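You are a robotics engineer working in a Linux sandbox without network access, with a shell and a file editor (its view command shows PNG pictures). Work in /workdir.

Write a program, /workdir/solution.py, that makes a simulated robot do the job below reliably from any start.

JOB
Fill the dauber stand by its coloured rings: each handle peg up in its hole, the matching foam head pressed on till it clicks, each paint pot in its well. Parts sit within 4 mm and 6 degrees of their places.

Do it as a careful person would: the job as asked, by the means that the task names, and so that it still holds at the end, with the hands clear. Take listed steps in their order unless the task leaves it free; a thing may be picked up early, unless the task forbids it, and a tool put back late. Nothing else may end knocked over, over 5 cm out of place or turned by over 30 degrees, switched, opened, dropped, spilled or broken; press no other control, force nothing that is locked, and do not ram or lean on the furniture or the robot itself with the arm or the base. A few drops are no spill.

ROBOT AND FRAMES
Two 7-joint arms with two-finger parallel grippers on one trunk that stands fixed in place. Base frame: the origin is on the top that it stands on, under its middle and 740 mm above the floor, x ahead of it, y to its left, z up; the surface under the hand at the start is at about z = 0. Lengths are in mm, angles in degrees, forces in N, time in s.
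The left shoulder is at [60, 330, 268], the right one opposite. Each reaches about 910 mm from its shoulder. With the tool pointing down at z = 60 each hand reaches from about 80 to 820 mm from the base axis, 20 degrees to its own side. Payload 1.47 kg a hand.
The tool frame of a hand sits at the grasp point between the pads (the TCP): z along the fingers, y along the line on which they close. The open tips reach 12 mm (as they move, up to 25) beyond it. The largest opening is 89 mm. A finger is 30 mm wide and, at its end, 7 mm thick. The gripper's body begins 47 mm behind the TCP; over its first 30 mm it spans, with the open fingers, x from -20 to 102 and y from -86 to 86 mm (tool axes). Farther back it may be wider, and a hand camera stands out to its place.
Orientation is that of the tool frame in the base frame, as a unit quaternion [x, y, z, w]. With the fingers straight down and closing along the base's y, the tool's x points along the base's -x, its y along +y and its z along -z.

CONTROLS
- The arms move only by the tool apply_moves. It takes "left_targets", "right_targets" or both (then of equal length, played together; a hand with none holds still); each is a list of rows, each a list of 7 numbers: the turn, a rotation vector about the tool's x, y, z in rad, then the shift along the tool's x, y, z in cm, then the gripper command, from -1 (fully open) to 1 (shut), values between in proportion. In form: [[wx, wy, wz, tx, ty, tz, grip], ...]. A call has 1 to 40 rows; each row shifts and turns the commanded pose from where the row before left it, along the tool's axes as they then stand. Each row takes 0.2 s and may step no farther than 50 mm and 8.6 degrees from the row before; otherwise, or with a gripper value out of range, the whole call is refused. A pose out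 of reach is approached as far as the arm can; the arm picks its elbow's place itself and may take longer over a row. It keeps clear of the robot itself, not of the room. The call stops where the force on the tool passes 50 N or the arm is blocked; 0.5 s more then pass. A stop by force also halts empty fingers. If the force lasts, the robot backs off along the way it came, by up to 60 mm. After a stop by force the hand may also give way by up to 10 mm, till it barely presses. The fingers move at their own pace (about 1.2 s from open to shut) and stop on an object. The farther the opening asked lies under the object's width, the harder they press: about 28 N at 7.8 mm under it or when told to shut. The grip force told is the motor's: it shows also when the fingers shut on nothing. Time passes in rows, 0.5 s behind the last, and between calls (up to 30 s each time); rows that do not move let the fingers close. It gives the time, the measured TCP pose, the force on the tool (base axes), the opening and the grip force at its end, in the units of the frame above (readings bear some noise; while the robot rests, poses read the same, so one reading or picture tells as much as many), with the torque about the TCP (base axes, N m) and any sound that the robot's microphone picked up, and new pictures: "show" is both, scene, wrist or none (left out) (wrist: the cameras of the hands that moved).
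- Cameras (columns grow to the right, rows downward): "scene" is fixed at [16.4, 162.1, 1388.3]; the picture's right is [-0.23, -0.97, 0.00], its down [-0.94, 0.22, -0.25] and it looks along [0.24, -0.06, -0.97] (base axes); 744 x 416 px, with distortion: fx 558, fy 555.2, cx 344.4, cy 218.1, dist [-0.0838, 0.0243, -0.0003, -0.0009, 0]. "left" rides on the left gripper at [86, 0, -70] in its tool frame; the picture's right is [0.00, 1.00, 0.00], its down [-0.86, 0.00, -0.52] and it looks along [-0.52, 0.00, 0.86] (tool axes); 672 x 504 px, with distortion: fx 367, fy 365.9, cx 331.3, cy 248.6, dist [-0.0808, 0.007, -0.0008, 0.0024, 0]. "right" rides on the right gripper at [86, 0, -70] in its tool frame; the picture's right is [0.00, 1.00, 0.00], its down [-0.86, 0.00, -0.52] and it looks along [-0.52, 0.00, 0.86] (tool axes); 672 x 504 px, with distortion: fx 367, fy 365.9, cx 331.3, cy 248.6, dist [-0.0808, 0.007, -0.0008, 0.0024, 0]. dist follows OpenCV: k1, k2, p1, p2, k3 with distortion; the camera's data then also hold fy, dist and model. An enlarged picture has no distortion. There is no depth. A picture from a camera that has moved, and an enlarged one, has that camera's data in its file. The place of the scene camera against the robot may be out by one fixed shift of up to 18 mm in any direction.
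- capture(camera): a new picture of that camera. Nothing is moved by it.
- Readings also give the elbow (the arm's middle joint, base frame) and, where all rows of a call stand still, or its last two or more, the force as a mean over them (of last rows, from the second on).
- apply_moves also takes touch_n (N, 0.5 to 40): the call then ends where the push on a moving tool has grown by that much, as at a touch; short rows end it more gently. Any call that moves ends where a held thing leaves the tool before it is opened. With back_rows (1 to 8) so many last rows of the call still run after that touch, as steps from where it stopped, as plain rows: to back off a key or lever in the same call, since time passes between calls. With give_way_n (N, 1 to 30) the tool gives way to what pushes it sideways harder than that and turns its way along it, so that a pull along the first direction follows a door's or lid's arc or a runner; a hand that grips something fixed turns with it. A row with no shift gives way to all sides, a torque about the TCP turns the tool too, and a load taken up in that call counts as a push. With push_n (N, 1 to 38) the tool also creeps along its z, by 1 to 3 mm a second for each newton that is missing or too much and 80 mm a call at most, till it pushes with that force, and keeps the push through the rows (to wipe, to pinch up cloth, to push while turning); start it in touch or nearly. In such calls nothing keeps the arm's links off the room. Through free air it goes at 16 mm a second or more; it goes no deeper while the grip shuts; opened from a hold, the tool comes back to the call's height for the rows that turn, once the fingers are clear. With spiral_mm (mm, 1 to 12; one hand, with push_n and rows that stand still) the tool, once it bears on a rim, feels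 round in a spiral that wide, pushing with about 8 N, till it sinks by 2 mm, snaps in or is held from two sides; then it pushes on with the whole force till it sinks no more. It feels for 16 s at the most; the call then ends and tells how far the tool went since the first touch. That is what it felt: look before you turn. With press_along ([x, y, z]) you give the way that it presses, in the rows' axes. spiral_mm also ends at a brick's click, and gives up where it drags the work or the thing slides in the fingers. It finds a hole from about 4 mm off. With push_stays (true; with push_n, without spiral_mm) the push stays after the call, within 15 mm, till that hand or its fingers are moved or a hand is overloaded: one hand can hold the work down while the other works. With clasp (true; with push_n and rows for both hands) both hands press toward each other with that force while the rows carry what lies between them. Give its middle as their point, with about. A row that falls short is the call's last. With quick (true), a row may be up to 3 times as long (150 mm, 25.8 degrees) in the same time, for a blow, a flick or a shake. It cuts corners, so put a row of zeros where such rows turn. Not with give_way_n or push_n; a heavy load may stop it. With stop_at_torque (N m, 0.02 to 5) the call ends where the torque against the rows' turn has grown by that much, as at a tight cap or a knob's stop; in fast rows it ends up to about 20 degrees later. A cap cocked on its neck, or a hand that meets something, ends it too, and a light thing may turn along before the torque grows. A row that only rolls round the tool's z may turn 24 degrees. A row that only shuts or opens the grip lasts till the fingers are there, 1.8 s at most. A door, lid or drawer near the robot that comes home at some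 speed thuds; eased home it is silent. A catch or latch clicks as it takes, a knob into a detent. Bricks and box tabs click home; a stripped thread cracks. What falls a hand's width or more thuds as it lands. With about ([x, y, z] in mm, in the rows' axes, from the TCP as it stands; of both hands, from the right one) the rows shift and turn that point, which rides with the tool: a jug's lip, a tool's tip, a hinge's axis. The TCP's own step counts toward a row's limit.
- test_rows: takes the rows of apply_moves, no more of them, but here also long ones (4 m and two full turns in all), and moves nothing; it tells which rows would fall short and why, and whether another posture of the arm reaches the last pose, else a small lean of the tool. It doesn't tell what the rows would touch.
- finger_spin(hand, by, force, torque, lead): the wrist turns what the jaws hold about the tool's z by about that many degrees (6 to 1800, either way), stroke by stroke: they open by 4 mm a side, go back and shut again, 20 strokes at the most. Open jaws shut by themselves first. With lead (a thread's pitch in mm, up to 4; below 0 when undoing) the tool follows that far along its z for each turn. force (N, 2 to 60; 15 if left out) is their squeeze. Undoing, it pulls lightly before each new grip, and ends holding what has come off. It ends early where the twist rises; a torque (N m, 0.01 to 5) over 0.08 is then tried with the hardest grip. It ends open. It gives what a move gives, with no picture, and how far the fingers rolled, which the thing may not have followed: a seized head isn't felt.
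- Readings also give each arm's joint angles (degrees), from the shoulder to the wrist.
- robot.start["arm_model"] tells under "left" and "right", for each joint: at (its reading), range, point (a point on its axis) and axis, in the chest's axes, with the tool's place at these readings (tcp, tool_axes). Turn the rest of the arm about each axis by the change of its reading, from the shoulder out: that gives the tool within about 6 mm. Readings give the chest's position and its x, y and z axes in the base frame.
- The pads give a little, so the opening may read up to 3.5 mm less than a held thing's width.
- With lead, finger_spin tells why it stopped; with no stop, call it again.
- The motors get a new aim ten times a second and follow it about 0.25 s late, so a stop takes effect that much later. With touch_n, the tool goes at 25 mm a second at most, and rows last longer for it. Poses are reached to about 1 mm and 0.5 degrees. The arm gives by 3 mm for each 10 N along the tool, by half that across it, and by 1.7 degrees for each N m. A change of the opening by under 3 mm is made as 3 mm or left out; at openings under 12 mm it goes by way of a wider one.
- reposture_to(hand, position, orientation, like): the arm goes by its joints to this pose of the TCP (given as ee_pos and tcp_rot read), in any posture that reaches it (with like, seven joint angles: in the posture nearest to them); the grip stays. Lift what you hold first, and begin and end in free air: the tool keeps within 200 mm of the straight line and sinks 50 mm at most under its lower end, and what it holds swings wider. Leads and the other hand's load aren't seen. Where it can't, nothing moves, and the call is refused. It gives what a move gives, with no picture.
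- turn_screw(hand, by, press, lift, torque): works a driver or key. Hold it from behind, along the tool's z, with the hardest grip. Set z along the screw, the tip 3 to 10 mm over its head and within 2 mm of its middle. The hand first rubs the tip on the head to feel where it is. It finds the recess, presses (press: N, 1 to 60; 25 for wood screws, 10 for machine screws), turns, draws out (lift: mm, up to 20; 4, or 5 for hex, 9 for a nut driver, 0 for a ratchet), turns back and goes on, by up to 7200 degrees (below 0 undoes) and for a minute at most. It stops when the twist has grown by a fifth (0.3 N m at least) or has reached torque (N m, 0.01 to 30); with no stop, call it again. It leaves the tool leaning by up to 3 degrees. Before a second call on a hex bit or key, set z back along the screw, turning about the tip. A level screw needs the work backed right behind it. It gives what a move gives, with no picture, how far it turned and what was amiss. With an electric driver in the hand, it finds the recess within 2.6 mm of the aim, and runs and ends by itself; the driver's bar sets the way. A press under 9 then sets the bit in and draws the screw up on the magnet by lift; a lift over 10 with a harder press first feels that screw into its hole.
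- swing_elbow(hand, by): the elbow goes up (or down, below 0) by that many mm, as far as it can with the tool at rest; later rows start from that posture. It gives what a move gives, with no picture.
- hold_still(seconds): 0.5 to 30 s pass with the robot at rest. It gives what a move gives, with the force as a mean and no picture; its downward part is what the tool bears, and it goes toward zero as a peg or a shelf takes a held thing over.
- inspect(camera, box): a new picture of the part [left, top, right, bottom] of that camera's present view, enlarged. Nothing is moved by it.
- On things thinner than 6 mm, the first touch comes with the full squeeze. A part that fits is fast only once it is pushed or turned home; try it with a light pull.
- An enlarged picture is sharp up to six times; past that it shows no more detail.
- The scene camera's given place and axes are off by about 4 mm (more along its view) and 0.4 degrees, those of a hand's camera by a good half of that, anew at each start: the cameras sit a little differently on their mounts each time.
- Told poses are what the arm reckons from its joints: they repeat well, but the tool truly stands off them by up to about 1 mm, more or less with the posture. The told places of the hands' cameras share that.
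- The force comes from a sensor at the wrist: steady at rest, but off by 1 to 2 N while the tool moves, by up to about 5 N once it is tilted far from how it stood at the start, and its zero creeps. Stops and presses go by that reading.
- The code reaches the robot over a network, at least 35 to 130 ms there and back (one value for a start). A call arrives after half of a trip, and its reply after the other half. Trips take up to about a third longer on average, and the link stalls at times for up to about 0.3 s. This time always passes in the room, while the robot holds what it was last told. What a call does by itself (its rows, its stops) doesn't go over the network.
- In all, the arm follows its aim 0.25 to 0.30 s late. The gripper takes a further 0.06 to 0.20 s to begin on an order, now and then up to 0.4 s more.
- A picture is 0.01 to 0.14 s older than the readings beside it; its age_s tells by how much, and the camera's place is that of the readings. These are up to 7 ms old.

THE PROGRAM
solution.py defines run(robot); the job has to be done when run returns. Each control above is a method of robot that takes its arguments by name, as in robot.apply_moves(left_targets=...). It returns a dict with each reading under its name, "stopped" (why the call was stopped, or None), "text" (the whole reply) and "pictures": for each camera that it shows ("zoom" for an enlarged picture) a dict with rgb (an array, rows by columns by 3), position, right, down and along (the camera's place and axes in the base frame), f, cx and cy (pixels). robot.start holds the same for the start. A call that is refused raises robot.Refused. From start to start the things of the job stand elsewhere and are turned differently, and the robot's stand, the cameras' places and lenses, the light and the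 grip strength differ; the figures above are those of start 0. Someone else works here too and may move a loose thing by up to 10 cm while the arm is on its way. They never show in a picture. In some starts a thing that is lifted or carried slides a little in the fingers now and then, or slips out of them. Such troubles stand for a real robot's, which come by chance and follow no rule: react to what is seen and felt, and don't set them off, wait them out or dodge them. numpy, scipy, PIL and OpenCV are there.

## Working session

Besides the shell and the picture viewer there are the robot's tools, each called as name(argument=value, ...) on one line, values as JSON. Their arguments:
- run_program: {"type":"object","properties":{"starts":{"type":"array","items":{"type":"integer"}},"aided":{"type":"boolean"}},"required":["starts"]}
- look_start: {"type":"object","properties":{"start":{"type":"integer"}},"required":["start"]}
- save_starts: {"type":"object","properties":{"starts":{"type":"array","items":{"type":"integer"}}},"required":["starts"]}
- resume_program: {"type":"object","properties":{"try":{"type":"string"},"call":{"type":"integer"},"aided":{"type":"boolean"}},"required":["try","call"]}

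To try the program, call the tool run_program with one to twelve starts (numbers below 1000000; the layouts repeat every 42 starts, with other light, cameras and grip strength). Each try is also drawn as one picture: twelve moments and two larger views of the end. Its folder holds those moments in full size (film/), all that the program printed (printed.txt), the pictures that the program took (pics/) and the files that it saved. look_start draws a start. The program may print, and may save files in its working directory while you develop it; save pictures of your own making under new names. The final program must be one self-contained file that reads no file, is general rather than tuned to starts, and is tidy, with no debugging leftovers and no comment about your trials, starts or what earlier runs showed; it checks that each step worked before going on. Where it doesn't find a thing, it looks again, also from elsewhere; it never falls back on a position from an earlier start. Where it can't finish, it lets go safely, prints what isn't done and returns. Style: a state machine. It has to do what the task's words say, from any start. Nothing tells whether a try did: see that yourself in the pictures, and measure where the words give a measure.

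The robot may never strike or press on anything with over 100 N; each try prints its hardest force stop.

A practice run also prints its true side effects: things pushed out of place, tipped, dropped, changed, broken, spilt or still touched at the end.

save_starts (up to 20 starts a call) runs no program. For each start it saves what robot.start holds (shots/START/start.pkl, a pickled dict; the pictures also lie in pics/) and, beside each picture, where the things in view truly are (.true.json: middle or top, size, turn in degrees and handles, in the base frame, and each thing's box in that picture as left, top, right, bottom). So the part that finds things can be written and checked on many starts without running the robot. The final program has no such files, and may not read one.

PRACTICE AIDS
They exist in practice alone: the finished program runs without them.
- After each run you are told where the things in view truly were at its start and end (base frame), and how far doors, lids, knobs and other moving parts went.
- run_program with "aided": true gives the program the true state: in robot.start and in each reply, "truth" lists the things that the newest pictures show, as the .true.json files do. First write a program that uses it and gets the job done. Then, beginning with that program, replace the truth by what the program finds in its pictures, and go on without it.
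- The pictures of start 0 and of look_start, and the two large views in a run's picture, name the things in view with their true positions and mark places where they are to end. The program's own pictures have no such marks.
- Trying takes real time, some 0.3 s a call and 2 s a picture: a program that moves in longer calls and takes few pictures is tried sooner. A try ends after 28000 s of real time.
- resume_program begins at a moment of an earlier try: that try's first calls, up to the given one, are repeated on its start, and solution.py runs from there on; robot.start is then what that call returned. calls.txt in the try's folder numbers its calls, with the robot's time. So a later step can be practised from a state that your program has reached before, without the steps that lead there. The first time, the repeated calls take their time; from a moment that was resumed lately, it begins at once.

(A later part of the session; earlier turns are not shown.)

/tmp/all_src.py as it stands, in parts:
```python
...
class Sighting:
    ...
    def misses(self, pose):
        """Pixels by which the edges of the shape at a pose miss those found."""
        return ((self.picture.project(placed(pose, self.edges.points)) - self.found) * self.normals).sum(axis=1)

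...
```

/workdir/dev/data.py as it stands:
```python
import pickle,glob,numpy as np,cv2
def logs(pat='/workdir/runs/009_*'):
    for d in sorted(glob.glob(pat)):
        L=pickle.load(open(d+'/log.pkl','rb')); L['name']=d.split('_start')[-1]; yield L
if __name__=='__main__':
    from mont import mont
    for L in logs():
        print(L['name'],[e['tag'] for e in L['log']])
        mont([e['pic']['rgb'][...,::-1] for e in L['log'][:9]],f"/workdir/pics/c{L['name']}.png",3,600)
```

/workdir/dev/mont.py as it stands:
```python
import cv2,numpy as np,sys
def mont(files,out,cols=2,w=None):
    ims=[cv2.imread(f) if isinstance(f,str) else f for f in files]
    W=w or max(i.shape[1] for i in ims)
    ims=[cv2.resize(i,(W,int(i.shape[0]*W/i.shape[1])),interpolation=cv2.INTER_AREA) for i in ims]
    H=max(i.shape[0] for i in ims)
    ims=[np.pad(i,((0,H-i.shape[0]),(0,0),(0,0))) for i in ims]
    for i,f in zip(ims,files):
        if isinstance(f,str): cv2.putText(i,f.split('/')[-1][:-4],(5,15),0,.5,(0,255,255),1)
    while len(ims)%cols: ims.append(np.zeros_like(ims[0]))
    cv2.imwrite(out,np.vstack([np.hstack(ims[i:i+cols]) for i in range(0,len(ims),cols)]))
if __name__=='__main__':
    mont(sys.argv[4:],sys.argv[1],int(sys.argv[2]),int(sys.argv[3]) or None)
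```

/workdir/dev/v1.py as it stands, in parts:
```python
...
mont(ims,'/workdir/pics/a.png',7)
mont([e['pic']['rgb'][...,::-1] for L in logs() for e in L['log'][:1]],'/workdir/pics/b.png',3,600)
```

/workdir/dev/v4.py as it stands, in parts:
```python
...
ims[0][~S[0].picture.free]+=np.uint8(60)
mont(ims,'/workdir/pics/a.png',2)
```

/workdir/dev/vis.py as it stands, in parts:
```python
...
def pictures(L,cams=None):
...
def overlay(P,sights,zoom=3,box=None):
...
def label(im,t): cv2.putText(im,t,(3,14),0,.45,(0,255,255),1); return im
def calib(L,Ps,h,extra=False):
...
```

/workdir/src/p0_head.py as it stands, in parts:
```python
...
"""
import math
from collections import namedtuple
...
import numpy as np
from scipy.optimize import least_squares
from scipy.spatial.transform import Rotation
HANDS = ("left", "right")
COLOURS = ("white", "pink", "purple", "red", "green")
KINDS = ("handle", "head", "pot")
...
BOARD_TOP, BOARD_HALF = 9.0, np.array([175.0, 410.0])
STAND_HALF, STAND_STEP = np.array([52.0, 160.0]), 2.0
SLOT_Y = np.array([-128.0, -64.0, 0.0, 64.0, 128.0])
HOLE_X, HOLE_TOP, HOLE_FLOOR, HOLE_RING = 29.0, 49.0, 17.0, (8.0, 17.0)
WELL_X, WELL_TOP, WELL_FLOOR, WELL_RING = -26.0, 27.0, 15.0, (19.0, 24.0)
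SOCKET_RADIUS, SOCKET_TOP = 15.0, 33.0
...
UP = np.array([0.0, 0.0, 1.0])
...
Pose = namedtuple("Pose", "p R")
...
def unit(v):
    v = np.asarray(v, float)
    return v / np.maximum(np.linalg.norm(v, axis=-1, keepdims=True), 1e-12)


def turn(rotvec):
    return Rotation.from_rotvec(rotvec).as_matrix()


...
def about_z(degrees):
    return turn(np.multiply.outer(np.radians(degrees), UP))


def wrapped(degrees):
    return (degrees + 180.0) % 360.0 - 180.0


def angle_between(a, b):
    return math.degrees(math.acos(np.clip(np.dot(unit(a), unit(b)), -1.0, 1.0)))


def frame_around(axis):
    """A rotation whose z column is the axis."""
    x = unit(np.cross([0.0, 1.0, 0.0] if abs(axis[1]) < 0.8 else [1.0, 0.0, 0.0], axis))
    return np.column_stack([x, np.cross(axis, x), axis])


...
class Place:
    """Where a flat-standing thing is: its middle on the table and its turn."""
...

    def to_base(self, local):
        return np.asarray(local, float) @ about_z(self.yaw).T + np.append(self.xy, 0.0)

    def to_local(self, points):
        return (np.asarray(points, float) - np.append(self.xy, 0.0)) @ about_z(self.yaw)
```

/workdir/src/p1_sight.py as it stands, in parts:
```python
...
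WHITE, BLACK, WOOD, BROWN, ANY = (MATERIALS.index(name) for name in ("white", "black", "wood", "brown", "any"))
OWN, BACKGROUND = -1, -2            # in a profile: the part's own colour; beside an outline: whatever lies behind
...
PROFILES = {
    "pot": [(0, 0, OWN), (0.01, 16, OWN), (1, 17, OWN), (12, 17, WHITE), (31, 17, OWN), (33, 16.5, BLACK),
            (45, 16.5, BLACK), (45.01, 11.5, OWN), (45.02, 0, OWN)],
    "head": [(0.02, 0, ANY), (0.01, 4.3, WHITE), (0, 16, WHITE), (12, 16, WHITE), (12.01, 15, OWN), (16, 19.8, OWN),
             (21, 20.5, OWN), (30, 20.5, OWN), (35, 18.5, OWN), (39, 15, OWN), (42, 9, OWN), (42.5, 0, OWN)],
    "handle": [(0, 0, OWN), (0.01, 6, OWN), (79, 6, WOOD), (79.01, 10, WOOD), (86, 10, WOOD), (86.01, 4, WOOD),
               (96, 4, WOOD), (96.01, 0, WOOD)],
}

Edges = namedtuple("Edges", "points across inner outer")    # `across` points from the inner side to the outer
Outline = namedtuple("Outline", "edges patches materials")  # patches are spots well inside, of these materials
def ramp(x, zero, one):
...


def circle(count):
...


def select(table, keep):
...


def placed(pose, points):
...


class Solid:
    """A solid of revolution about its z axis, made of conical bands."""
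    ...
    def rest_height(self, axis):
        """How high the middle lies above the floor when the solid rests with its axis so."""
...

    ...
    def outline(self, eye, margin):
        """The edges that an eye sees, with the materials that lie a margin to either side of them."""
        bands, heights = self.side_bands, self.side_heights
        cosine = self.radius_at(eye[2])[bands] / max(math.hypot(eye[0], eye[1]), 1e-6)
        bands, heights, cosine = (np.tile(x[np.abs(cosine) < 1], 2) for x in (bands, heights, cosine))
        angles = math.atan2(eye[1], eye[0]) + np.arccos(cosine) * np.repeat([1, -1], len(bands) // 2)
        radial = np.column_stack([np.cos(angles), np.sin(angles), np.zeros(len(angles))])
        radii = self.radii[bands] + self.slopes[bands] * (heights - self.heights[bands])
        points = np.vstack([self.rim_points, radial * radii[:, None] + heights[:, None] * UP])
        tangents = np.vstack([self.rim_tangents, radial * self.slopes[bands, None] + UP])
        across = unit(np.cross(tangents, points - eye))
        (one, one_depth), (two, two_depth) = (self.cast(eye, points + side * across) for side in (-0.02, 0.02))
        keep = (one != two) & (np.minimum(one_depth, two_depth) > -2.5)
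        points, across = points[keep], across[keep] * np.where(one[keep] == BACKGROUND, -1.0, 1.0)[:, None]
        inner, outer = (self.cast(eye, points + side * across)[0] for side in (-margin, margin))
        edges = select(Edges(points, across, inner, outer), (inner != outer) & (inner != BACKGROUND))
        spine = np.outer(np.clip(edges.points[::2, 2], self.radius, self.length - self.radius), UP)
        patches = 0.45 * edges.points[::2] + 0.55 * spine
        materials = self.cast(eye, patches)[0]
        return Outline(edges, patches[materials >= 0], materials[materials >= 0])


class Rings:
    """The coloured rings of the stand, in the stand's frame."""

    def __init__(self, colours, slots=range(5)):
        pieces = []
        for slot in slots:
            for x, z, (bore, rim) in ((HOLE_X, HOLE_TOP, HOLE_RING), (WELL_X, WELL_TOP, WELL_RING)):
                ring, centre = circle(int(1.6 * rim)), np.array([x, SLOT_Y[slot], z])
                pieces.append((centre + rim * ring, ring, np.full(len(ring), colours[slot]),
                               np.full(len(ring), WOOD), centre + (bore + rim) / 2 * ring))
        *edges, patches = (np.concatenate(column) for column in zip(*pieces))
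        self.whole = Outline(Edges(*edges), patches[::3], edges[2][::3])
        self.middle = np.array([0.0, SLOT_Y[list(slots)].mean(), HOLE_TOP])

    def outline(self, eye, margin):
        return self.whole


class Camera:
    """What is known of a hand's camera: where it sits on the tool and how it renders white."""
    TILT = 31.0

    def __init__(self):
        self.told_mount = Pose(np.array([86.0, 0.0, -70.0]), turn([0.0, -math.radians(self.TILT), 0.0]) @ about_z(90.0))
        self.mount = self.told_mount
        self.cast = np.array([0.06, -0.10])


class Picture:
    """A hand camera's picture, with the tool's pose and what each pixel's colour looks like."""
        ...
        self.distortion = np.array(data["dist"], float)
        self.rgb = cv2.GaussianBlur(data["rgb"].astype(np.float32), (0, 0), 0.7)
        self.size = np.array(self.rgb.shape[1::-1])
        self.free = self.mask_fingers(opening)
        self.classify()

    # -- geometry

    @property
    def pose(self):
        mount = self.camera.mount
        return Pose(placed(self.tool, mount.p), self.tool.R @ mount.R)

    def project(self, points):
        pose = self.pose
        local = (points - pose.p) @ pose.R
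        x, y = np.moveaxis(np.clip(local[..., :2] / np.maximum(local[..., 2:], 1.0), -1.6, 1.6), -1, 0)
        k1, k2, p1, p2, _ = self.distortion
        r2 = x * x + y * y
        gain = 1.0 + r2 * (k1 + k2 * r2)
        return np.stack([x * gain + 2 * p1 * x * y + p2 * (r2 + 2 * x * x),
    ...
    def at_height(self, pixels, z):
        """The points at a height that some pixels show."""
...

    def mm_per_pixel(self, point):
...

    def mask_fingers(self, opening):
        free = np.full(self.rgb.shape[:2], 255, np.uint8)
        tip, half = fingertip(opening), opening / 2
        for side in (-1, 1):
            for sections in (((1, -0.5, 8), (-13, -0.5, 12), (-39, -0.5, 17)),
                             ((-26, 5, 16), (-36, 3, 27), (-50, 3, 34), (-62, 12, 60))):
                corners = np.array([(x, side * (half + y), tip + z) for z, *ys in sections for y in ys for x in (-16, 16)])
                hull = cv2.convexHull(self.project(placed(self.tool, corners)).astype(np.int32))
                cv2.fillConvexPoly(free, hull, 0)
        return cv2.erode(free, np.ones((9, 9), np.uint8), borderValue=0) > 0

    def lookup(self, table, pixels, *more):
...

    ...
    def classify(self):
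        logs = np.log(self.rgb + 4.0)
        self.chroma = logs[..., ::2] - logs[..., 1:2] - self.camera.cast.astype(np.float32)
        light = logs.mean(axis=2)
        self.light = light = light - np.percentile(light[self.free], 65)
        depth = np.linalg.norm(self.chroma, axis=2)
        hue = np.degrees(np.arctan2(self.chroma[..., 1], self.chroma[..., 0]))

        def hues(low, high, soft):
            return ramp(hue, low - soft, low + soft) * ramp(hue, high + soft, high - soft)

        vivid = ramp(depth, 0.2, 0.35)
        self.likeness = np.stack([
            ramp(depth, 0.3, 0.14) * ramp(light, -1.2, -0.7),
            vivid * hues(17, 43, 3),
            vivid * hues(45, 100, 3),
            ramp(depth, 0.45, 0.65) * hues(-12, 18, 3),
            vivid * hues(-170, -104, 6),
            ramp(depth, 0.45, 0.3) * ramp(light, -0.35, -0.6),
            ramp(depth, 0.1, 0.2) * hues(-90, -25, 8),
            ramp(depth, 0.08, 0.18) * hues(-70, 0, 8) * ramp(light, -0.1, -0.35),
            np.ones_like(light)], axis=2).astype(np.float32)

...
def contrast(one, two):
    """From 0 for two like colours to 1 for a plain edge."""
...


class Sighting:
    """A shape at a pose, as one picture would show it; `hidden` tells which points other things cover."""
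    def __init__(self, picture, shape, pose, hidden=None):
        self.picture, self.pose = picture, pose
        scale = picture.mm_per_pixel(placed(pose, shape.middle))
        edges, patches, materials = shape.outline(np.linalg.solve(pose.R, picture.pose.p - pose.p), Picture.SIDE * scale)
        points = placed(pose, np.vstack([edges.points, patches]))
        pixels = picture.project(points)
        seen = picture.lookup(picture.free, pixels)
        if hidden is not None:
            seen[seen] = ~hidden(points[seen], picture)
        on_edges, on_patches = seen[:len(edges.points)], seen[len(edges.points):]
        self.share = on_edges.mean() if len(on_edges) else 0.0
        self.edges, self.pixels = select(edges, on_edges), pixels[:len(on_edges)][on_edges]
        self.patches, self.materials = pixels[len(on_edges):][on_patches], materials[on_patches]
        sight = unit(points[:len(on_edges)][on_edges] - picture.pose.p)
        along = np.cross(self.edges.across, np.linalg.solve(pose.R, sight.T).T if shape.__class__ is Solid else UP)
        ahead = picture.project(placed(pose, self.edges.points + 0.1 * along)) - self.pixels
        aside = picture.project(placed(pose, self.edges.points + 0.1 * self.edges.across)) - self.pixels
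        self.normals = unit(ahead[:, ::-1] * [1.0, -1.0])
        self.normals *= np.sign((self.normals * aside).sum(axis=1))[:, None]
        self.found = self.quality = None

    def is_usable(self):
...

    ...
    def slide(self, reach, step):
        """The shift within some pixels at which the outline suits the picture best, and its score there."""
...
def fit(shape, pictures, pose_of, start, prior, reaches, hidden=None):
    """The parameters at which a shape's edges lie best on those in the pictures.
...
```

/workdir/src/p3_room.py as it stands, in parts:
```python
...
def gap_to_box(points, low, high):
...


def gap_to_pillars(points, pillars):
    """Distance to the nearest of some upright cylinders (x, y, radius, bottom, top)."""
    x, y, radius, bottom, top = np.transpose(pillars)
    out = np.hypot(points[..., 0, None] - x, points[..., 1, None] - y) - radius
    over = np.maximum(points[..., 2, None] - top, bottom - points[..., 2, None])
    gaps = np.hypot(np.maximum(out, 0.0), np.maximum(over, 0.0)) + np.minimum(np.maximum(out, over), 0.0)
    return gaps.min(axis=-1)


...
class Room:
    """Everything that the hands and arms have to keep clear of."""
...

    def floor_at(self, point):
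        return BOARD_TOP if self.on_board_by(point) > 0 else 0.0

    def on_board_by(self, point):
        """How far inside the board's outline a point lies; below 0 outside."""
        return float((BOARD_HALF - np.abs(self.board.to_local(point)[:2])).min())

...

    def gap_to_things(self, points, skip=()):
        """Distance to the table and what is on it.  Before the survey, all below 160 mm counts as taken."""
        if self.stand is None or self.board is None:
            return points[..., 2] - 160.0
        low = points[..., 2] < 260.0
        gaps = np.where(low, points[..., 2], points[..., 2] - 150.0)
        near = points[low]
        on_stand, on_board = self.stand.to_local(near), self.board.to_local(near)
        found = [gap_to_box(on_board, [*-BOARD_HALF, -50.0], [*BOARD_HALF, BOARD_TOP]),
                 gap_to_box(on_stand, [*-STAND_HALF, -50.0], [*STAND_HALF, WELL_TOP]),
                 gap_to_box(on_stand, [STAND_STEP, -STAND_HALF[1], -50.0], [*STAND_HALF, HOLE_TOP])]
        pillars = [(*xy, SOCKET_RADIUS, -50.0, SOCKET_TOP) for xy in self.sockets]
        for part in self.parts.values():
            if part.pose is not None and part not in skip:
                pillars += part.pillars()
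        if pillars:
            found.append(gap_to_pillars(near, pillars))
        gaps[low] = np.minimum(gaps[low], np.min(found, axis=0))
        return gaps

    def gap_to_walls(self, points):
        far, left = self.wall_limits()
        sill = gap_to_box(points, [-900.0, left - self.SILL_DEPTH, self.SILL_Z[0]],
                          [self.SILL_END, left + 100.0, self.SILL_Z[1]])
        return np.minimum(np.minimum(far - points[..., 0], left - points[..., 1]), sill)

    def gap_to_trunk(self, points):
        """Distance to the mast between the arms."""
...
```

```bash
cd /workdir && cat > dev/v5.py <<'E'
from vis import *
for L in logs():
    Ps,cams=pictures(L)
    for h in HANDS:
        x,pose,S,sc=calib(L,Ps,h); o=[]
        r=np.concatenate([s.misses(pose)[s.quality>.5] for s in S])
        for s in S:
            def res(y): return s.misses(Pose(pose.p+y[:3],turn(np.radians(y[3:]))@pose.R))[s.quality>.5]
            f=least_squares(res,np.zeros(6),loss='cauchy',f_scale=.5); o.append(f"{f.x[:3].round(1)}{f.x[3:].round(1)} {1.48*np.median(abs(f.fun)):.2f}")
        print(L['name'],h[0],x.round(1),'%.2f'%(1.48*np.median(abs(r))),*o)
E
python3 dev/v5.py
```

```text
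1 l [ 0.4 -0.5  0.3  0.1  1.1 -1.1  0.6  0.   0.1 -0.2] 0.30 [ 0.2 -0.1 -0. ][ 0.  -0.3 -0. ] 0.25 [0.2 0.1 0.2][ 0.  -0.2 -0. ] 0.26 [-0.2 -0.  -0. ][0.1 0.2 0.1] 0.28
1 r [ 0.3  0.2 -0.5  0.1  0.2  0.4 -1.6  0.3  0.1 -0.1] 0.14 [0.  0.1 0.1][-0.  -0.1  0. ] 0.11 [ 0.2 -0.1  0.1][-0.  -0.1  0. ] 0.10 [-0.1 -0.  -0.1][ 0.  0. -0.] 0.12
10 l [ 0.  -0.4 -0.4  0.1 -1.2 -1.7 -0.7  0.3  0.1  0. ] 0.29 [0.1 0.1 0.1][ 0.2 -0.2 -0. ] 0.25 [ 0.1 -0.1 -0.1][ 0.1 -0.1 -0. ] 0.26 [-0.1  0.1 -0.1][0.3 0.3 0.1] 0.25
10 r [ 0.1  0.5 -0.9  0.2  4.4  0.6 -2.5 -0.2  0.  -0. ] 0.14 [-0.1  0.   0.1][0.1 0.1 0. ] 0.12 [ 0.   0.  -0.1][-0. -0.  0.] 0.11 [ 0.1  0.  -0.1][ 0.1 -0.1 -0. ] 0.12
19 l [ 0.7 -0.4 -0.6  0.  -0.2  0.1 -2.2  0.2 -0.2 -0. ] 0.46 [-0.1 -0.1 -0. ][ 0.2 -0.2 -0.1] 0.22 [ 1.  -0.2  0.8][ 0.1 -0.5 -0.2] 0.22 [-0.1  0.2 -0.3][0.1 0.1 0.1] 0.24
19 r [ 1.1  0.1 -0.3  0.1  2.3 -1.  -2.2 -0.1 -0.1 -0. ] 0.28 [0.4 0.1 0. ][ 0.2 -0.3 -0. ] 0.19 [-0.  -0.2  0.2][ 0.  -0.1 -0. ] 0.17 [-0.   0.1 -0.1][0.1 0.1 0. ] 0.21
22 l [-0.3 -0.8 -0.4 -0.1 -0.4 -1.  -2.4  0.1 -0.2 -0.1] 0.23 [ 0.2 -0.1  0.1][ 0.1 -0.2 -0. ] 0.20 [ 0.1  0.1 -0. ][ 0.  -0.1 -0. ] 0.19 [-0.2  0.  -0.1][0.1 0.2 0.1] 0.21
22 r [ 0.  -0.  -0.7  0.  -0.6  0.4 -4.6  0.   0.1  0. ] 0.27 [-0.2  0.1 -0.1][-0.1  0.   0. ] 0.26 [ 0.3 -0.   0.1][-0.  -0.1  0. ] 0.24 [-0.2 -0.   0.1][0.2 0.  0. ] 0.30
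34 l [ 0.2 -0.2  0.1  0.3 -0.6 -0.8 -0.2 -0.1 -0.3 -0.1] 0.34 [0.  0.1 0. ][ 0.1 -0.2 -0. ] 0.32 [ 0.1 -0.1 -0.1][ 0.1 -0.  -0. ] 0.27 [-0.2  0.2 -0.1][0.3 0.3 0.1] 0.30
34 r [-0.2 -0.1 -0.3  0.2  0.9  2.  -0.9  0.1 -0.1 -0.1] 0.14 [-0.1  0.  -0. ][-0.  0. -0.] 0.14 [0.1 0.  0.1][-0. -0.  0.] 0.13 [-0.1 -0.  -0. ][0.1 0.1 0. ] 0.14
6 l [ 0.1  0.2 -0.3 -0.1  0.8 -0.7 -1.   0.2 -0.  -0. ] 0.18 [ 0.2 -0.1  0. ][ 0.1 -0.2 -0. ] 0.14 [0.  0.1 0.1][-0.  0. -0.] 0.13 [-0.3 -0.  -0. ][0.1 0.3 0. ] 0.13
6 r [-0.1  0.9 -0.8 -0.1  4.2 -1.  -2.5 -0.2  0.1  0.1] 0.23 [-0.1  0.1  0.2][0.1 0.  0. ] 0.22 [ 0.3 -0.   0. ][-0.  -0.2  0. ] 0.19 [-0.  -0.  -0.2][ 0.2 -0.1  0. ] 0.21
7 l [-0.9 -0.3 -0.2  0.  -1.8 -0.2 -1.2  0.1  0.1  0. ] 0.34 [ 0.2  0.1 -0. ][ 0.1 -0.2  0. ] 0.29 [-0.1 -0.  -0.1][ 0.1  0.1 -0. ] 0.28 [-0.2  0.1 -0. ][0.3 0.5 0.1] 0.30
7 r [ 0.2  0.  -0.5 -0.1  2.5 -0.2 -1.  -0.1  0.1 -0. ] 0.20 [-0.  -0.  -0.1][ 0.1  0.1 -0. ] 0.19 [-0.1 -0.  -0.1][-0.  0.  0.] 0.15 [0.1 0.1 0.1][ 0.1 -0.1 -0. ] 0.19
8 l [ 0.3 -0.2 -0.2  0.2 -2.1  0.5 -0.5  0.  -0.  -0.1] 0.32 [ 0.2 -0.1  0.1][ 0.1 -0.3 -0. ] 0.27 [ 0.3  0.1 -0.1][ 0.  -0.1 -0. ] 0.25 [-0.3  0.   0.1][0.2 0.3 0. ] 0.29
8 r [ 0.2  0.2  0.2  0.2 -0.5  1.   0.9 -0.1 -0.1 -0. ] 0.22 [0.  0.1 0.2][ 0. -0. -0.] 0.22 [ 0.2 -0.   0. ][ 0.  -0.1  0. ] 0.18 [-0.   0.  -0.1][ 0.1 -0.1  0. ] 0.25
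```

```bash
cd /workdir && python3 - <<'E'
s=open('src/p3_room.py').read()
s=s.replace('''    x, y, radius, bottom, top = np.transpose(pillars)
''','''    x, y, radius, bottom, top = np.transpose(pillars)
''')
s=s.replace('''    def floor_at(self, point):
        return BOARD_TOP if self.on_board_by(point) > 0 else 0.0
''','''    def floor_at(self, point):
        on_stand = self.stand.to_local(point)
        if np.all(np.abs(on_stand[:2]) < STAND_HALF):
            return HOLE_TOP if on_stand[0] > STAND_STEP else WELL_TOP
        return BOARD_TOP if self.on_board_by(point) > 0 else 0.0
''')
old=s[s.index("    def gap_to_things"):s.index("    def gap_to_walls")]
new='''    def gap_to_things(self, points, skip=()):
        """Distance to the table and what is on it.  Before the survey, all below 160 mm counts as taken."""
        if self.stand is None or self.board is None:
            return points[..., 2] - 160.0
        low = points[..., 2] < 260.0
        gaps = np.where(low, points[..., 2], points[..., 2] - 150.0)
        near = points[low]
        if len(near):
            on_stand = self.stand.to_local(near)
            found = [gaps[low], gap_to_box(self.board.to_local(near), [*-BOARD_HALF, -50.0], [*BOARD_HALF, BOARD_TOP]),
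                     gap_to_box(on_stand, [*-STAND_HALF, -50.0], [*STAND_HALF, WELL_TOP]),
                     gap_to_box(on_stand, [STAND_STEP, -STAND_HALF[1], -50.0], [*STAND_HALF, HOLE_TOP])]
            pillars = [(*xy, SOCKET_RADIUS, -50.0, SOCKET_TOP) for xy in self.sockets]
            pillars += [pillar for part in self.parts.values() if part not in skip for pillar in part.pillars]
            pillars = np.reshape(pillars, (-1, 5))
            close = gap_to_box(pillars[:, :2], near[:, :2].min(axis=0), near[:, :2].max(axis=0)) < 130.0
            if close.any():
                found.append(gap_to_pillars(near, pillars[close]))
            gaps[low] = np.min(found, axis=0)
        return gaps

    def hides(self, points, eye, skip=()):
        """Which points the eye cannot see for the things in front of them."""
        steps = np.concatenate([np.arange(2.0, 20.0, 3.0), np.arange(20.0, 170.0, 8.0)])
        return self.gap_to_things(points[:, None] + steps[:, None] * unit(eye - points)[:, None], skip).min(axis=1) < -0.5

'''
s=s.replace(old,new)
open('src/p3_room.py','w').write(s)

s=open('src/p1_sight.py').read()
s=s.replace('''               (96, 4, WOOD), (96.01, 0, WOOD)],
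}
''','''               (96, 4, WOOD), (96.01, 0, WOOD)],
}
PROFILES["handle in socket"] = [(0, 0, BROWN), (0.01, 14, BROWN), (24, 14, BROWN), (24.01, 6, OWN)] + PROFILES["handle"][2:]
''')
old=s[s.index("class Rings:"):s.index("class Camera:")]
new='''class Flat:
    """Edges that lie level and look the same from everywhere."""

    def __init__(self, points, across, inner, outer, inset):
        inner, outer = (np.broadcast_to(material, len(points)) for material in (inner, outer))
        self.whole = Outline(Edges(points, across, inner, outer), (points - inset * across)[::3], inner[::3])
        self.middle = points.mean(axis=0)

    def outline(self, eye, margin):
        return self.whole

    @staticmethod
    def along(edges, sight):
        return np.cross(edges.across, UP)


def ring_shape(colours, slots=range(5)):
    """The outer edges of the stand's coloured rings, in the stand's frame."""
    rings = [(circle(int(1.6 * rim)), rim, np.array([x, SLOT_Y[slot], z]), colours[slot]) for slot in slots
             for x, z, rim in ((HOLE_X, HOLE_TOP, HOLE_RING), (WELL_X, WELL_TOP, WELL_RING))]
    return Flat(np.vstack([centre + rim * ring for ring, rim, centre, _ in rings]), np.vstack([r[0] for r in rings]),
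                np.concatenate([[colour] * len(ring) for ring, _, _, colour in rings]), WOOD, 2.6)


def board_shape():
    """The edges of the board's top, in the board's frame."""
    points, across = [], []
    for axis in (0, 1):
        for side in (-1.0, 1.0):
            for position in np.arange(15.0 - BOARD_HALF[1 - axis], BOARD_HALF[1 - axis], 20.0):
                points.append([*np.roll([side * BOARD_HALF[axis], position], axis), BOARD_TOP])
                across.append([*np.roll([side, 0.0], axis), 0.0])
    return Flat(np.array(points), np.array(across), WOOD, ANY, 8.0)


'''
s=s.replace(old,new)
s=s.replace('''        return Outline(edges, patches[materials >= 0], materials[materials >= 0])
''','''        return Outline(edges, patches[materials >= 0], materials[materials >= 0])

    @staticmethod
    def along(edges, sight):
        return np.cross(edges.across, sight)
''')
old=s[s.index("        sight = unit(points[:len(on_edges)]"):s.index("        ahead = picture.project")]
s=s.replace(old,"        along = shape.along(self.edges, unit(self.edges.points - eye))\n")
s=s.replace('''        edges, patches, materials = shape.outline(np.linalg.solve(pose.R, picture.pose.p - pose.p), Picture.SIDE * scale)
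''','''        eye = np.linalg.solve(pose.R, picture.pose.p - pose.p)
        edges, patches, materials = shape.outline(eye, Picture.SIDE * scale)
''')
s=s.replace("seen[seen] = ~hidden(points[seen], picture)","seen[seen] = ~hidden(points[seen], picture.pose.p)")
s=s.replace("        if hidden is not None:\n","        if hidden is not None and seen.any():\n")
s=s.replace('''((1, -0.5, 8), (-13, -0.5, 12), (-39, -0.5, 17)),
                             ((-26, 5, 16), (-36, 3, 27), (-50, 3, 34), (-62, 12, 60))):''','''((0, 1, 7), (-13, 1, 11), (-38, 1, 16)),
                             ((-28, 6, 15), (-38, 5, 24), (-50, 5, 28), (-62, 12, 40))):''').replace("for x in (-16, 16)])","for x in (-15, 15)])")
open('src/p1_sight.py','w').write(s)
s=open('src/p0_head.py').read()
s=s.replace("29.0, 49.0, 17.0, (8.0, 17.0)","29.0, 49.0, 17.0, 17.0").replace("15.0, (19.0, 24.0)","15.0, 24.0")
s=s.replace('''    def to_base(self, local):''','''    @property
    def pose(self):
        return Pose(np.append(self.xy, 0.0), about_z(self.yaw))

    def to_base(self, local):''')
open('src/p0_head.py','w').write(s)
E
cat > src/p35_eyes.py <<'E'

# ---------------------------------------------------------------------------------------- finding things

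# How each kind can come to rest: (profile, tilt of its axis, directions of the tilt to try).  The usual way is first.
RESTS = {"pot": [("pot", 0, 1), ("pot", 90, 16), ("pot", 180, 1)],
         "head": [("head", 0, 1), ("head", 88, 16), ("head", 167, 6)],
         "handle": [("handle in socket", 0, 1), ("handle", 0, 1), ("handle", 87, 40)]}
EDGE_TILT = 18.0                    # of a part that stands half on the board

Find = namedtuple("Find", "score pose profile floor")


class Part:
    def __init__(self, kind, colour):
        self.kind, self.colour, self.name = kind, colour, f"{COLOURS[colour]} {kind}"
        self.shapes = {profile: Solid(PROFILES[profile], colour) for profile, _, _ in RESTS[kind]}
        self.solid = self.shapes[kind]
        self.pose, self.pillars = None, []
        self.score = 0.0            # of the sighting that gave the pose; 0 when it is only a guess
        self.profile = kind
        self.placed = False

    @property
    def middle(self):
        return placed(self.pose, self.solid.middle)

    @property
    def axis(self):
        return self.pose.R[:, 2]

    @property
    def tilt(self):
        return angle_between(self.axis, UP)

    def balls(self):
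        """Balls along the axis that wrap the part: (height, radius)."""
        if self.kind == "handle":
            return np.array([(h, 7.0) for h in range(5, 80, 10)] + [(82.0, 11.0), (92.0, 6.0)])
        return np.array([(14.0, 21.5), (self.solid.length - 15.0, 22.0)])

    def put(self, pose):
        """Note where the part is, and the upright cylinders that it takes up."""
        self.pose = pose
        if pose is None:
            self.pillars, self.score = [], 0.0
        elif self.tilt > 8.0:
            spots = ((placed(pose, h * UP), r) for h, r in self.balls())
            self.pillars = [(x, y, r, z - r, z + r) for (x, y, z), r in spots]
        else:
            bands = ((0, 79, 6.5), (79, 86, 10.5), (86, 96, 4.5)) if self.kind == "handle" else (
                (0, self.solid.length, self.solid.radius),)
            self.pillars = [(*placed(pose, (low + high) / 2 * UP)[:2], r, pose.p[2] + low, pose.p[2] + high)
                            for low, high, r in bands]


def moved(pose, pivot, x):
    """A pose shifted by x[:3] and tipped by x[3:5] degrees about a point of its own."""
    R = pose.R @ turn(np.radians([x[3], x[4], 0.0]))
    return Pose(placed(pose, pivot) + x[:3] - R @ pivot, R)


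def blobs(picture, material, z, areas):
    """Middles, at a height, of the patches of a material whose area in mm2 lies in a range."""
    mask = ((picture.likeness[..., material] > 0.5) & picture.free).astype(np.uint8)
    _, _, stats, centres = cv2.connectedComponentsWithStats(cv2.morphologyEx(mask, cv2.MORPH_OPEN, np.ones((2, 2))))
    if len(centres) < 2:
        return np.zeros((0, 2))
    sight = picture.at_height(centres[1:], z) - picture.pose.p
    sizes = stats[1:, cv2.CC_STAT_AREA] * ((sight @ picture.pose.R[:, 2]) / picture.focal[0]) ** 2
    return centres[1:][(sizes > areas[0]) & (sizes < areas[1])]


def round_spots(picture, points, radius, count):
    """Of some points, those around which the picture best shows the outline of a pale ball."""
    pixels = picture.project(points)
    points = points[picture.lookup(picture.free, pixels) & (picture.lookup(picture.likeness, pixels, WHITE) > 0.3)]
    sight = unit(points - picture.pose.p)
    one = unit(np.cross(sight, picture.pose.R[:, 0]))
    rim = np.einsum("kj,jnc->nkc", circle(16)[:, :2], np.stack([one, np.cross(sight, one)]))
    width = max(2.5, 1.5 * picture.mm_per_pixel(points.mean(axis=0))) if len(points) else 0.0
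    inside, outside = (picture.project(points[:, None] + (radius + side) * rim) for side in (-width, width))
    fitting = contrast(picture.lookup(picture.rgb, inside), picture.lookup(picture.rgb, outside))
    scores = (fitting * picture.lookup(picture.likeness, inside, WHITE) * picture.lookup(picture.free, outside)).mean(axis=1)
    spots = []
    while len(spots) < count and len(scores) and scores.max() > 0.35:
        spots.append(points[scores.argmax()])
        scores[np.linalg.norm(points - spots[-1], axis=1) < 1.5 * radius] = 0.0
    return picture.project(np.reshape(spots, (-1, 3)))


class Eyes:
    SURE, LIKELY = 0.62, 0.42       # scores at which a sighting is taken as it is, or is worth a closer look

    def __init__(self, room):
        self.room = room
        self.cameras = {hand: Camera() for hand in HANDS}
        self.ring_colours = None    # by slot

    def hidden(self, *skip):
        return lambda points, eye: self.room.hides(points, eye, skip)

    # -- the stand and the board

    @staticmethod
    def ring_votes(picture, place):
        """For each slot and colour, the evidence for rings of that colour there."""
        votes = np.zeros((5, len(COLOURS)))
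        for x, z, rim in ((HOLE_X, HOLE_TOP, HOLE_RING), (WELL_X, WELL_TOP, WELL_RING)):
            centres = np.column_stack([np.full(5, x), SLOT_Y, np.full(5, z)])
            on, off = (picture.project(place.to_base(centres[:, None] + r * circle(12))) for r in (rim - 3.0, rim + 3.0))
            fitting = picture.lookup(picture.likeness, on)[..., :5] * picture.lookup(picture.likeness, off, WOOD)[..., None]
            votes += ((fitting - 0.25) * picture.lookup(picture.free, on)[..., None]).mean(axis=1)
        return votes

    def find_stand(self, picture):
        """Look for the row of rings anywhere in a picture; True if it is there."""
        pixels = np.vstack([blobs(picture, colour, HOLE_TOP, (300, 1100)) for colour in range(5)])
        spots = picture.at_height(pixels, HOLE_TOP)[:, :2] if len(pixels) else []
        guesses = []
        for a, b in itertools.permutations(spots, 2):
            if abs(np.linalg.norm(b - a) - (SLOT_Y[1] - SLOT_Y[0])) < 5.0:
                yaw = wrapped(math.degrees(math.atan2(*(b - a)[::-1])) - 90.0)
                guesses += [Place(a - (about_z(yaw) @ [HOLE_X, y, 0.0])[:2], yaw) for y in SLOT_Y[:4]]
        votes = [self.ring_votes(picture, place) for place in guesses]
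        totals = [vote.max(axis=1).sum() for vote in votes]
        if max(totals, default=0.0) < 1.6:
            return False
        best = int(np.argmax(totals))
        colours = self.ring_colours if self.ring_colours is not None else votes[best].argmax(axis=1)
        self.room.stand = self.fit_place(ring_shape(colours), [picture], guesses[best], (5, 2.5), None)
        return True

    @staticmethod
    def fit_place(shape, pictures, place, reaches, hidden, spread=(30.0, 30.0, 10.0)):
        def place_of(x):
            return Place(place.xy + x[:2], place.yaw + x[2])
        return place_of(fit(shape, pictures, lambda x: place_of(x).pose, np.zeros(3), lambda x: x / spread, reaches, hidden))

    def read_rings(self, pictures):
        """Tell each slot's colour; True if every ring was seen plainly."""
        votes = sum(self.ring_votes(picture, self.room.stand) for picture in pictures)
        colours = linear_sum_assignment(-votes)[1]
        if votes[np.arange(5), colours].min() > 0.5:
            self.ring_colours = colours
        return self.ring_colours is not None

    def find_board(self, pictures):
        shape, stand = board_shape(), self.room.stand
        line = np.arange(-160.0, 161.0, 8.0)
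        middles = stand.to_base(np.stack(np.meshgrid(line + 60.0, line, 0.0), axis=-1).reshape(-1, 3))
        edges, R = select(shape.whole.edges, slice(None, None, 2)), about_z(stand.yaw)
        votes = np.zeros(len(middles))
        for picture in pictures:
            inside, outside = (picture.project(middles[:, None] + (edges.points + side * edges.across) @ R.T)
                               for side in (-7.0, 7.0))
            wood = picture.likeness[..., WOOD]
            seen = picture.lookup(picture.free, inside) & picture.lookup(picture.free, outside)
            votes += ((picture.lookup(wood, inside) * (1.0 - picture.lookup(wood, outside)) - 0.2) * seen).sum(axis=1)
        self.room.board = self.fit_place(shape, pictures, Place(middles[votes.argmax(), :2], stand.yaw), (8, 4), None)

    def calibrate(self, camera, pictures):
        """Find how a camera really sits on its hand from views of the rings from different sides."""
        stand, told, shape = self.room.stand, camera.told_mount, ring_shape(self.ring_colours)

        def pose_of(x):
            camera.mount = Pose(told.p + x[3:6], told.R @ turn(np.radians(x[6:9])))
            return Place(stand.xy + x[:2], stand.yaw + x[2]).pose

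        x = fit(shape, pictures, pose_of, np.zeros(9), lambda x: np.append(x[3:6] / 2.0, x[6:] / 0.2), (7, 4, 2, 2),
                self.hidden())
        pose = pose_of(x)
        self.room.stand = Place(stand.xy + x[:2], stand.yaw + x[2])
        white = list(self.ring_colours).index(WHITE)
        spots = placed(pose, [HOLE_X, SLOT_Y[white], HOLE_TOP] + (HOLE_RING - 4.0) * circle(24))
        casts = [picture.cast + picture.lookup(picture.chroma, pixel)
                 for picture in pictures for pixel in picture.project(spots) if picture.lookup(picture.free, pixel)]
        if casts:
            camera.cast = np.median(casts, axis=0)
        return min(Sighting(picture, shape, pose, self.hidden()).score() for picture in pictures)

    # -- loose parts

    def floors_near(self, point):
        room = self.room
        return {room.floor_at(spot) for spot in np.vstack([point, point + 14.0 * circle(6)])}

    def guesses(self, part, spot, rests):
        """The ways in which a part might rest near a spot: (profile, floor, axes)."""
        for floor in self.floors_near(spot):
            for profile, tilt, count in rests:
                yield profile, floor, math.sin(math.radians(tilt)) * circle(count) + math.cos(math.radians(tilt)) * UP
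        if len(rests) > 1 and part.kind != "handle" and -28.0 < self.room.on_board_by(spot) < 8.0:
            outward = min(about_z(self.room.board.yaw + 90.0 * np.arange(4))[:, :, 0],
                          key=lambda way: self.room.on_board_by(spot + 10.0 * way))
            yield part.kind, 0.0, [unit(UP + math.tan(math.radians(EDGE_TILT)) * outward)]

    def search(self, part, pictures, pixel, rests, reach):
        """The resting pose, with its middle within some mm of a pixel of the first picture, that fits best."""
        picture, hidden, finds = pictures[0], self.hidden(part), []
        spot = picture.at_height(pixel, BOARD_TOP + part.solid.rest_height(UP) * (len(rests) == 1 or part.kind != "handle"))[0]
        scale = picture.mm_per_pixel(spot)
        for profile, floor, axes in self.guesses(part, spot, rests):
            shape, best = part.shapes[profile], (0.0, None)
            for axis in axes:
                z, R = floor + shape.rest_height(axis), frame_around(axis)
                sighting = Sighting(picture, shape, Pose(picture.at_height(pixel, z)[0] - R @ shape.middle, R))
                if sighting.is_usable():
                    shift, score = sighting.slide(reach / scale, max(2.0, reach / scale / 8))
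                    if score > best[0]:
                        best = score, Pose(picture.at_height(pixel + shift, z)[0] - R @ shape.middle, R)
            if best[1] is not None:
                finds.append(Find(*best, profile, floor))
        finds.sort(key=lambda find: -find.score)
        finds = [self.settle(part, pictures, find, hidden) for find in finds[:4] if find.score > max(0.2, 0.6 * finds[0].score)]
        return max(finds, key=lambda find: find.score, default=None)

    def settle(self, part, pictures, find, hidden):
        """Refine a resting pose; the height and the tilt give only a little."""
        shape, tilt = part.shapes[find.profile], angle_between(find.pose.R[:, 2], UP)
        give = 0.3 if tilt < 5.0 else 2.0

        def pose_of(x):
            return moved(find.pose, shape.middle, x)

        def prior(x):
            tipped = x[3:] if tilt < 5.0 or tilt > 175.0 else [angle_between(pose_of(x).R[:, 2], UP) - tilt]
            return np.concatenate([x[:2] / 20.0, [x[2] / (0.5 * give)], np.divide(tipped, give), x[3:] / 30.0])

        pose = pose_of(fit(shape, pictures, pose_of, np.zeros(5), prior, (5, 3, 2), hidden))
        sightings = [Sighting(picture, shape, pose, hidden) for picture in pictures]
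        shares = np.array([sighting.share for sighting in sightings])
        score = np.dot([sighting.score() for sighting in sightings], shares) / max(shares.sum(), 1e-6)
        return find._replace(score=float(score * ramp(shares.max(), 0.25, 0.65)), pose=pose)
E
sed -i 's/^import math$/import itertools\nimport math/; s/from scipy.optimize import least_squares/from scipy.optimize import least_squares, linear_sum_assignment/' src/p0_head.py
sed -i 's/        self.chroma = logs\[..., ::2\] - logs\[..., 1:2\] - self.camera.cast.astype(np.float32)/        self.cast = self.camera.cast\n        self.chroma = logs[..., ::2] - logs[..., 1:2] - self.cast.astype(np.float32)/' src/p1_sight.py
mv src/p3_room.py src/p2_room.py; mv src/p35_eyes.py src/p3_eyes.py
cat >> dev/vis.py <<'E'
def setup(L,verbose=False):
    room=Room({'left':np.array([60,330,268.]),'right':np.array([60,-330,268.])}); eyes=Eyes(room)
    room.parts={(k,c):Part(k,c) for k in KINDS for c in range(5)}
    Ps,_=pictures(L,eyes.cameras); c=np.array(L['truth']['dauber stand']['centre'][:2])
    first=[P for P in Ps if P.hand=='right'][0]; ok=eyes.find_stand(first); 
    if ok: eyes.find_board([first])
    if verbose: print(L['name'],ok,room.stand.xy-c,round(room.stand.yaw,2),room.board.xy-c,round(room.board.yaw,2),end=' | ')
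    for h in ('right','left'):
        pics=[P for P in Ps if P.hand==h and P.tag=='cal']; eyes.read_rings(pics); sc=eyes.calibrate(eyes.cameras[h],pics)
        if verbose: print(eyes.ring_colours,'%.2f'%sc,room.stand.xy-c,eyes.cameras[h].cast,end=' | ')
    for P in Ps: P.classify()
    eyes.find_board([P for P in Ps if P.tag in('cal','survey')])
    if verbose: print(room.board.xy-c,round(room.board.yaw,2))
    return eyes,Ps
def part_of(room,name): w=name.split(); return room.parts[w[-1],COLOURS.index(w[0])]
E
cat > dev/v6.py <<'E'
from vis import *
ims=[]; keep=[]
for L in logs():
    t=time.time(); eyes,Ps=setup(L,True)
    for P in Ps:
        if P.tag in L['truth']:
            T=L['truth'][P.tag]; part=part_of(eyes.room,P.tag); t=time.time()
            f=eyes.search(part,[P],P.project(np.array(T['centre'])+[3,-3,0]),RESTS[part.kind],10); part.put(f.pose)
            s=Sighting(P,part.shapes[f.profile],f.pose); s.score()
            ims.append(label(overlay(P,[s]),f"{L['name']} {f.score:.2f} t{part.tilt:.0f}/{T['tilt']} {(part.middle-T['centre']).round(1)}")); part.put(None)
print(time.time()-t)
mont(ims[:24],'/workdir/pics/a.png',6); mont(ims[24:],'/workdir/pics/b.png',6)
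E
python3 dev/v6.py
```

```text
1 True [-0.81 -0.18] -0.07 [59.37  1.56] 0.04 | [4 3 2 1 0] 0.90 [0.26 0.24] [ 0.08 -0.11] | [4 3 2 1 0] 0.83 [ 0.37 -0.54] [ 0.08 -0.11] | [62.51  0.01] -0.04
10 True [-1.29 -0.45] 0.32 [57.72  5.12] 0.22 | [4 3 2 1 0] 0.90 [0.06 0.55] [ 0.1  -0.14] | [4 3 2 1 0] 0.86 [ 0.03 -0.38] [ 0.09 -0.14] | [62.14  1.15] 0.08
19 True [ 0.95 -3.24] 0.21 [60.96  0.8 ] 0.09 | [4 3 2 1 0] 0.89 [1.1  0.09] [ 0.04 -0.07] | [4 3 2 1 0] 0.82 [ 0.74 -0.35] [ 0.04 -0.06] | [63.12  0.23] 0.05
22 True [ 2.86 -1.54] 0.17 [61.26  4.09] 0.08 | Traceback (most recent call last):
  File "/workdir/dev/v6.py", line 4, in <module>
    t=time.time(); eyes,Ps=setup(L,True)
                           ~~~~~^^^^^^^^
  File "/workdir/dev/vis.py", line 46, in setup
    pics=[P for P in Ps if P.hand==h and P.tag=='cal']; eyes.read_rings(pics); sc=eyes.calibrate(eyes.cameras[h],pics)
                                                                                  ~~~~~~~~~~~~~~^^^^^^^^^^^^^^^^^^^^^^
  File "/tmp/all_src.py", line 838, in calibrate
    stand, told, shape = self.room.stand, camera.told_mount, ring_shape(self.ring_colours)
                                                             ~~~~~~~~~~^^^^^^^^^^^^^^^^^^^
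  File "/tmp/all_src.py", line 237, in ring_shape
    rings = [(circle(int(1.6 * rim)), rim, np.array([x, SLOT_Y[slot], z]), colours[slot]) for slot in slots
                                                                           ~~~~~~~^^^^^^
TypeError: 'NoneType' object is not subscriptable
```

View /workdir/pics/a.png

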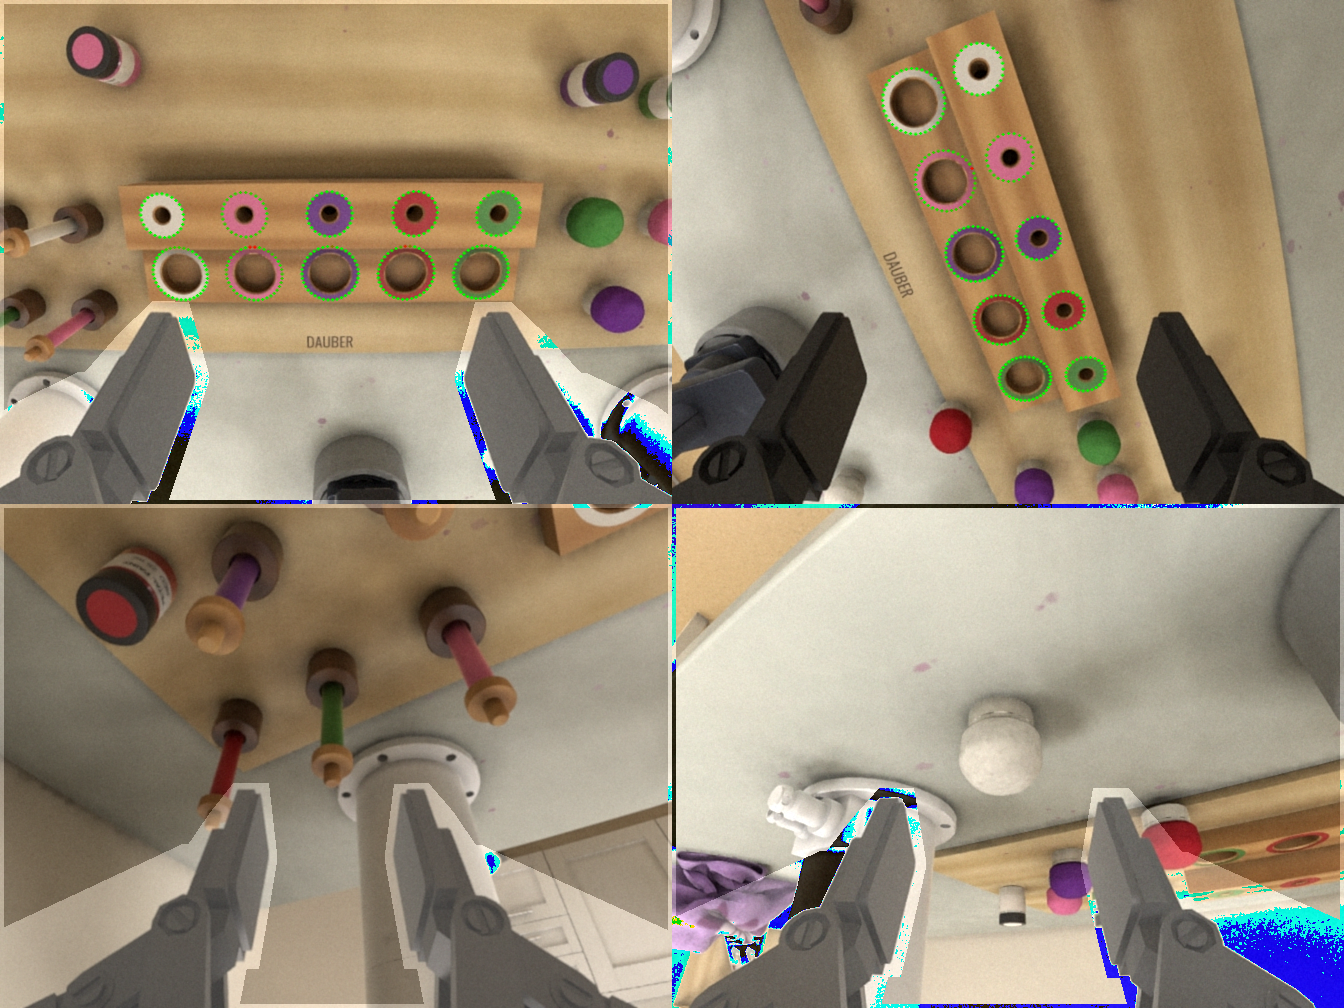

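```bash
cd /workdir && python3 - <<'E'
s=open('src/p3_eyes.py').read()
s=s.replace("        self.ring_colours = None    # by slot","        self.ring_colours = [ANY] * 5       # by slot")
s=s.replace('''        votes = [self.ring_votes(picture, place) for place in guesses]
        totals = [vote.max(axis=1).sum() for vote in votes]
''','''        totals = [self.ring_votes(picture, place).max(axis=1).sum() for place in guesses]
''')
s=s.replace('''        best = int(np.argmax(totals))
        colours = self.ring_colours if self.ring_colours is not None else votes[best].argmax(axis=1)
        self.room.stand = self.fit_place(ring_shape(colours), [picture], guesses[best], (5, 2.5), None)
''','''        self.room.stand = self.fit_place(ring_shape(self.ring_colours), [picture], guesses[np.argmax(totals)], (5, 2.5), None)
''')
s=s.replace('''            self.ring_colours = colours
        return self.ring_colours is not None
''','''            self.ring_colours = list(colours)
        return ANY not in self.ring_colours
''')
s=s.replace('''        white = list(self.ring_colours).index(WHITE)
''','''        if not self.read_rings(pictures):
            return 0.0
        white = self.ring_colours.index(WHITE)
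''')
open('src/p3_eyes.py','w').write(s)
E
sed -i 's/eyes.read_rings(pics); //; s/print(eyes.ring_colours,/print(np.array(eyes.ring_colours),/' dev/vis.py; python3 dev/v6.py
```

```text
1 True [-0.92 -0.19] -0.05 [59.39  1.58] 0.03 | [4 3 2 1 0] 0.92 [0.26 0.24] [ 0.08 -0.11] | [4 3 2 1 0] 0.83 [ 0.37 -0.54] [ 0.08 -0.11] | [62.5   0.01] -0.04
10 True [-1.41 -0.49] 0.3 [57.72  5.13] 0.22 | [4 3 2 1 0] 0.92 [0.06 0.55] [ 0.1  -0.14] | [4 3 2 1 0] 0.86 [ 0.03 -0.38] [ 0.09 -0.14] | [62.14  1.15] 0.08
19 True [ 0.85 -3.23] 0.17 [60.96  0.8 ] 0.08 | [4 3 2 1 0] 0.90 [1.1  0.09] [ 0.04 -0.07] | [4 3 2 1 0] 0.82 [ 0.74 -0.35] [ 0.04 -0.06] | [63.12  0.23] 0.05
22 True [ 2.69 -1.53] 0.11 [61.26  4.08] 0.08 | [4 3 2 1 0] 0.89 [ 0.01 -0.01] [ 0.03 -0.09] | [4 3 2 1 0] 0.90 [-0.25 -0.79] [ 0.01 -0.1 ] | [61.94 -0.18] -0.07
34 True [-1.65  0.25] 0.22 [58.68  2.31] 0.26 | [4 3 2 1 0] 0.92 [-0.21 -0.09] [ 0.11 -0.13] | [4 3 2 1 0] 0.85 [ 0.22 -0.25] [ 0.08 -0.12] | [62.09  0.04] 0.13
6 True [-0.44 -1.39] 0.02 [216.51   3.47] -0.09 | [4 3 2 1 0] 0.88 [-0.11  0.91] [-0.01 -0.02] | [4 3 2 1 0] 0.91 [0.13 0.21] [ 0.04 -0.08] | [61.93  0.7 ] -0.08
7 True [-0.54  0.81] -0.01 [60.13  3.85] -0.18 | [4 3 2 1 0] 0.91 [0.22 0.03] [ 0.04 -0.11] | [4 3 2 1 0] 0.87 [-0.93 -0.27] [ 0.04 -0.11] | [61.43  1.35] 0.03
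8 True [0.41 0.34] 0.17 [62.22  0.72] 0.15 | [4 3 2 1 0] 0.90 [0.22 0.2 ] [ 0.06 -0.1 ] | [4 3 2 1 0] 0.86 [ 0.29 -0.15] [ 0.08 -0.11] | [62.4   0.15] 0.06
0.33092689514160156
```

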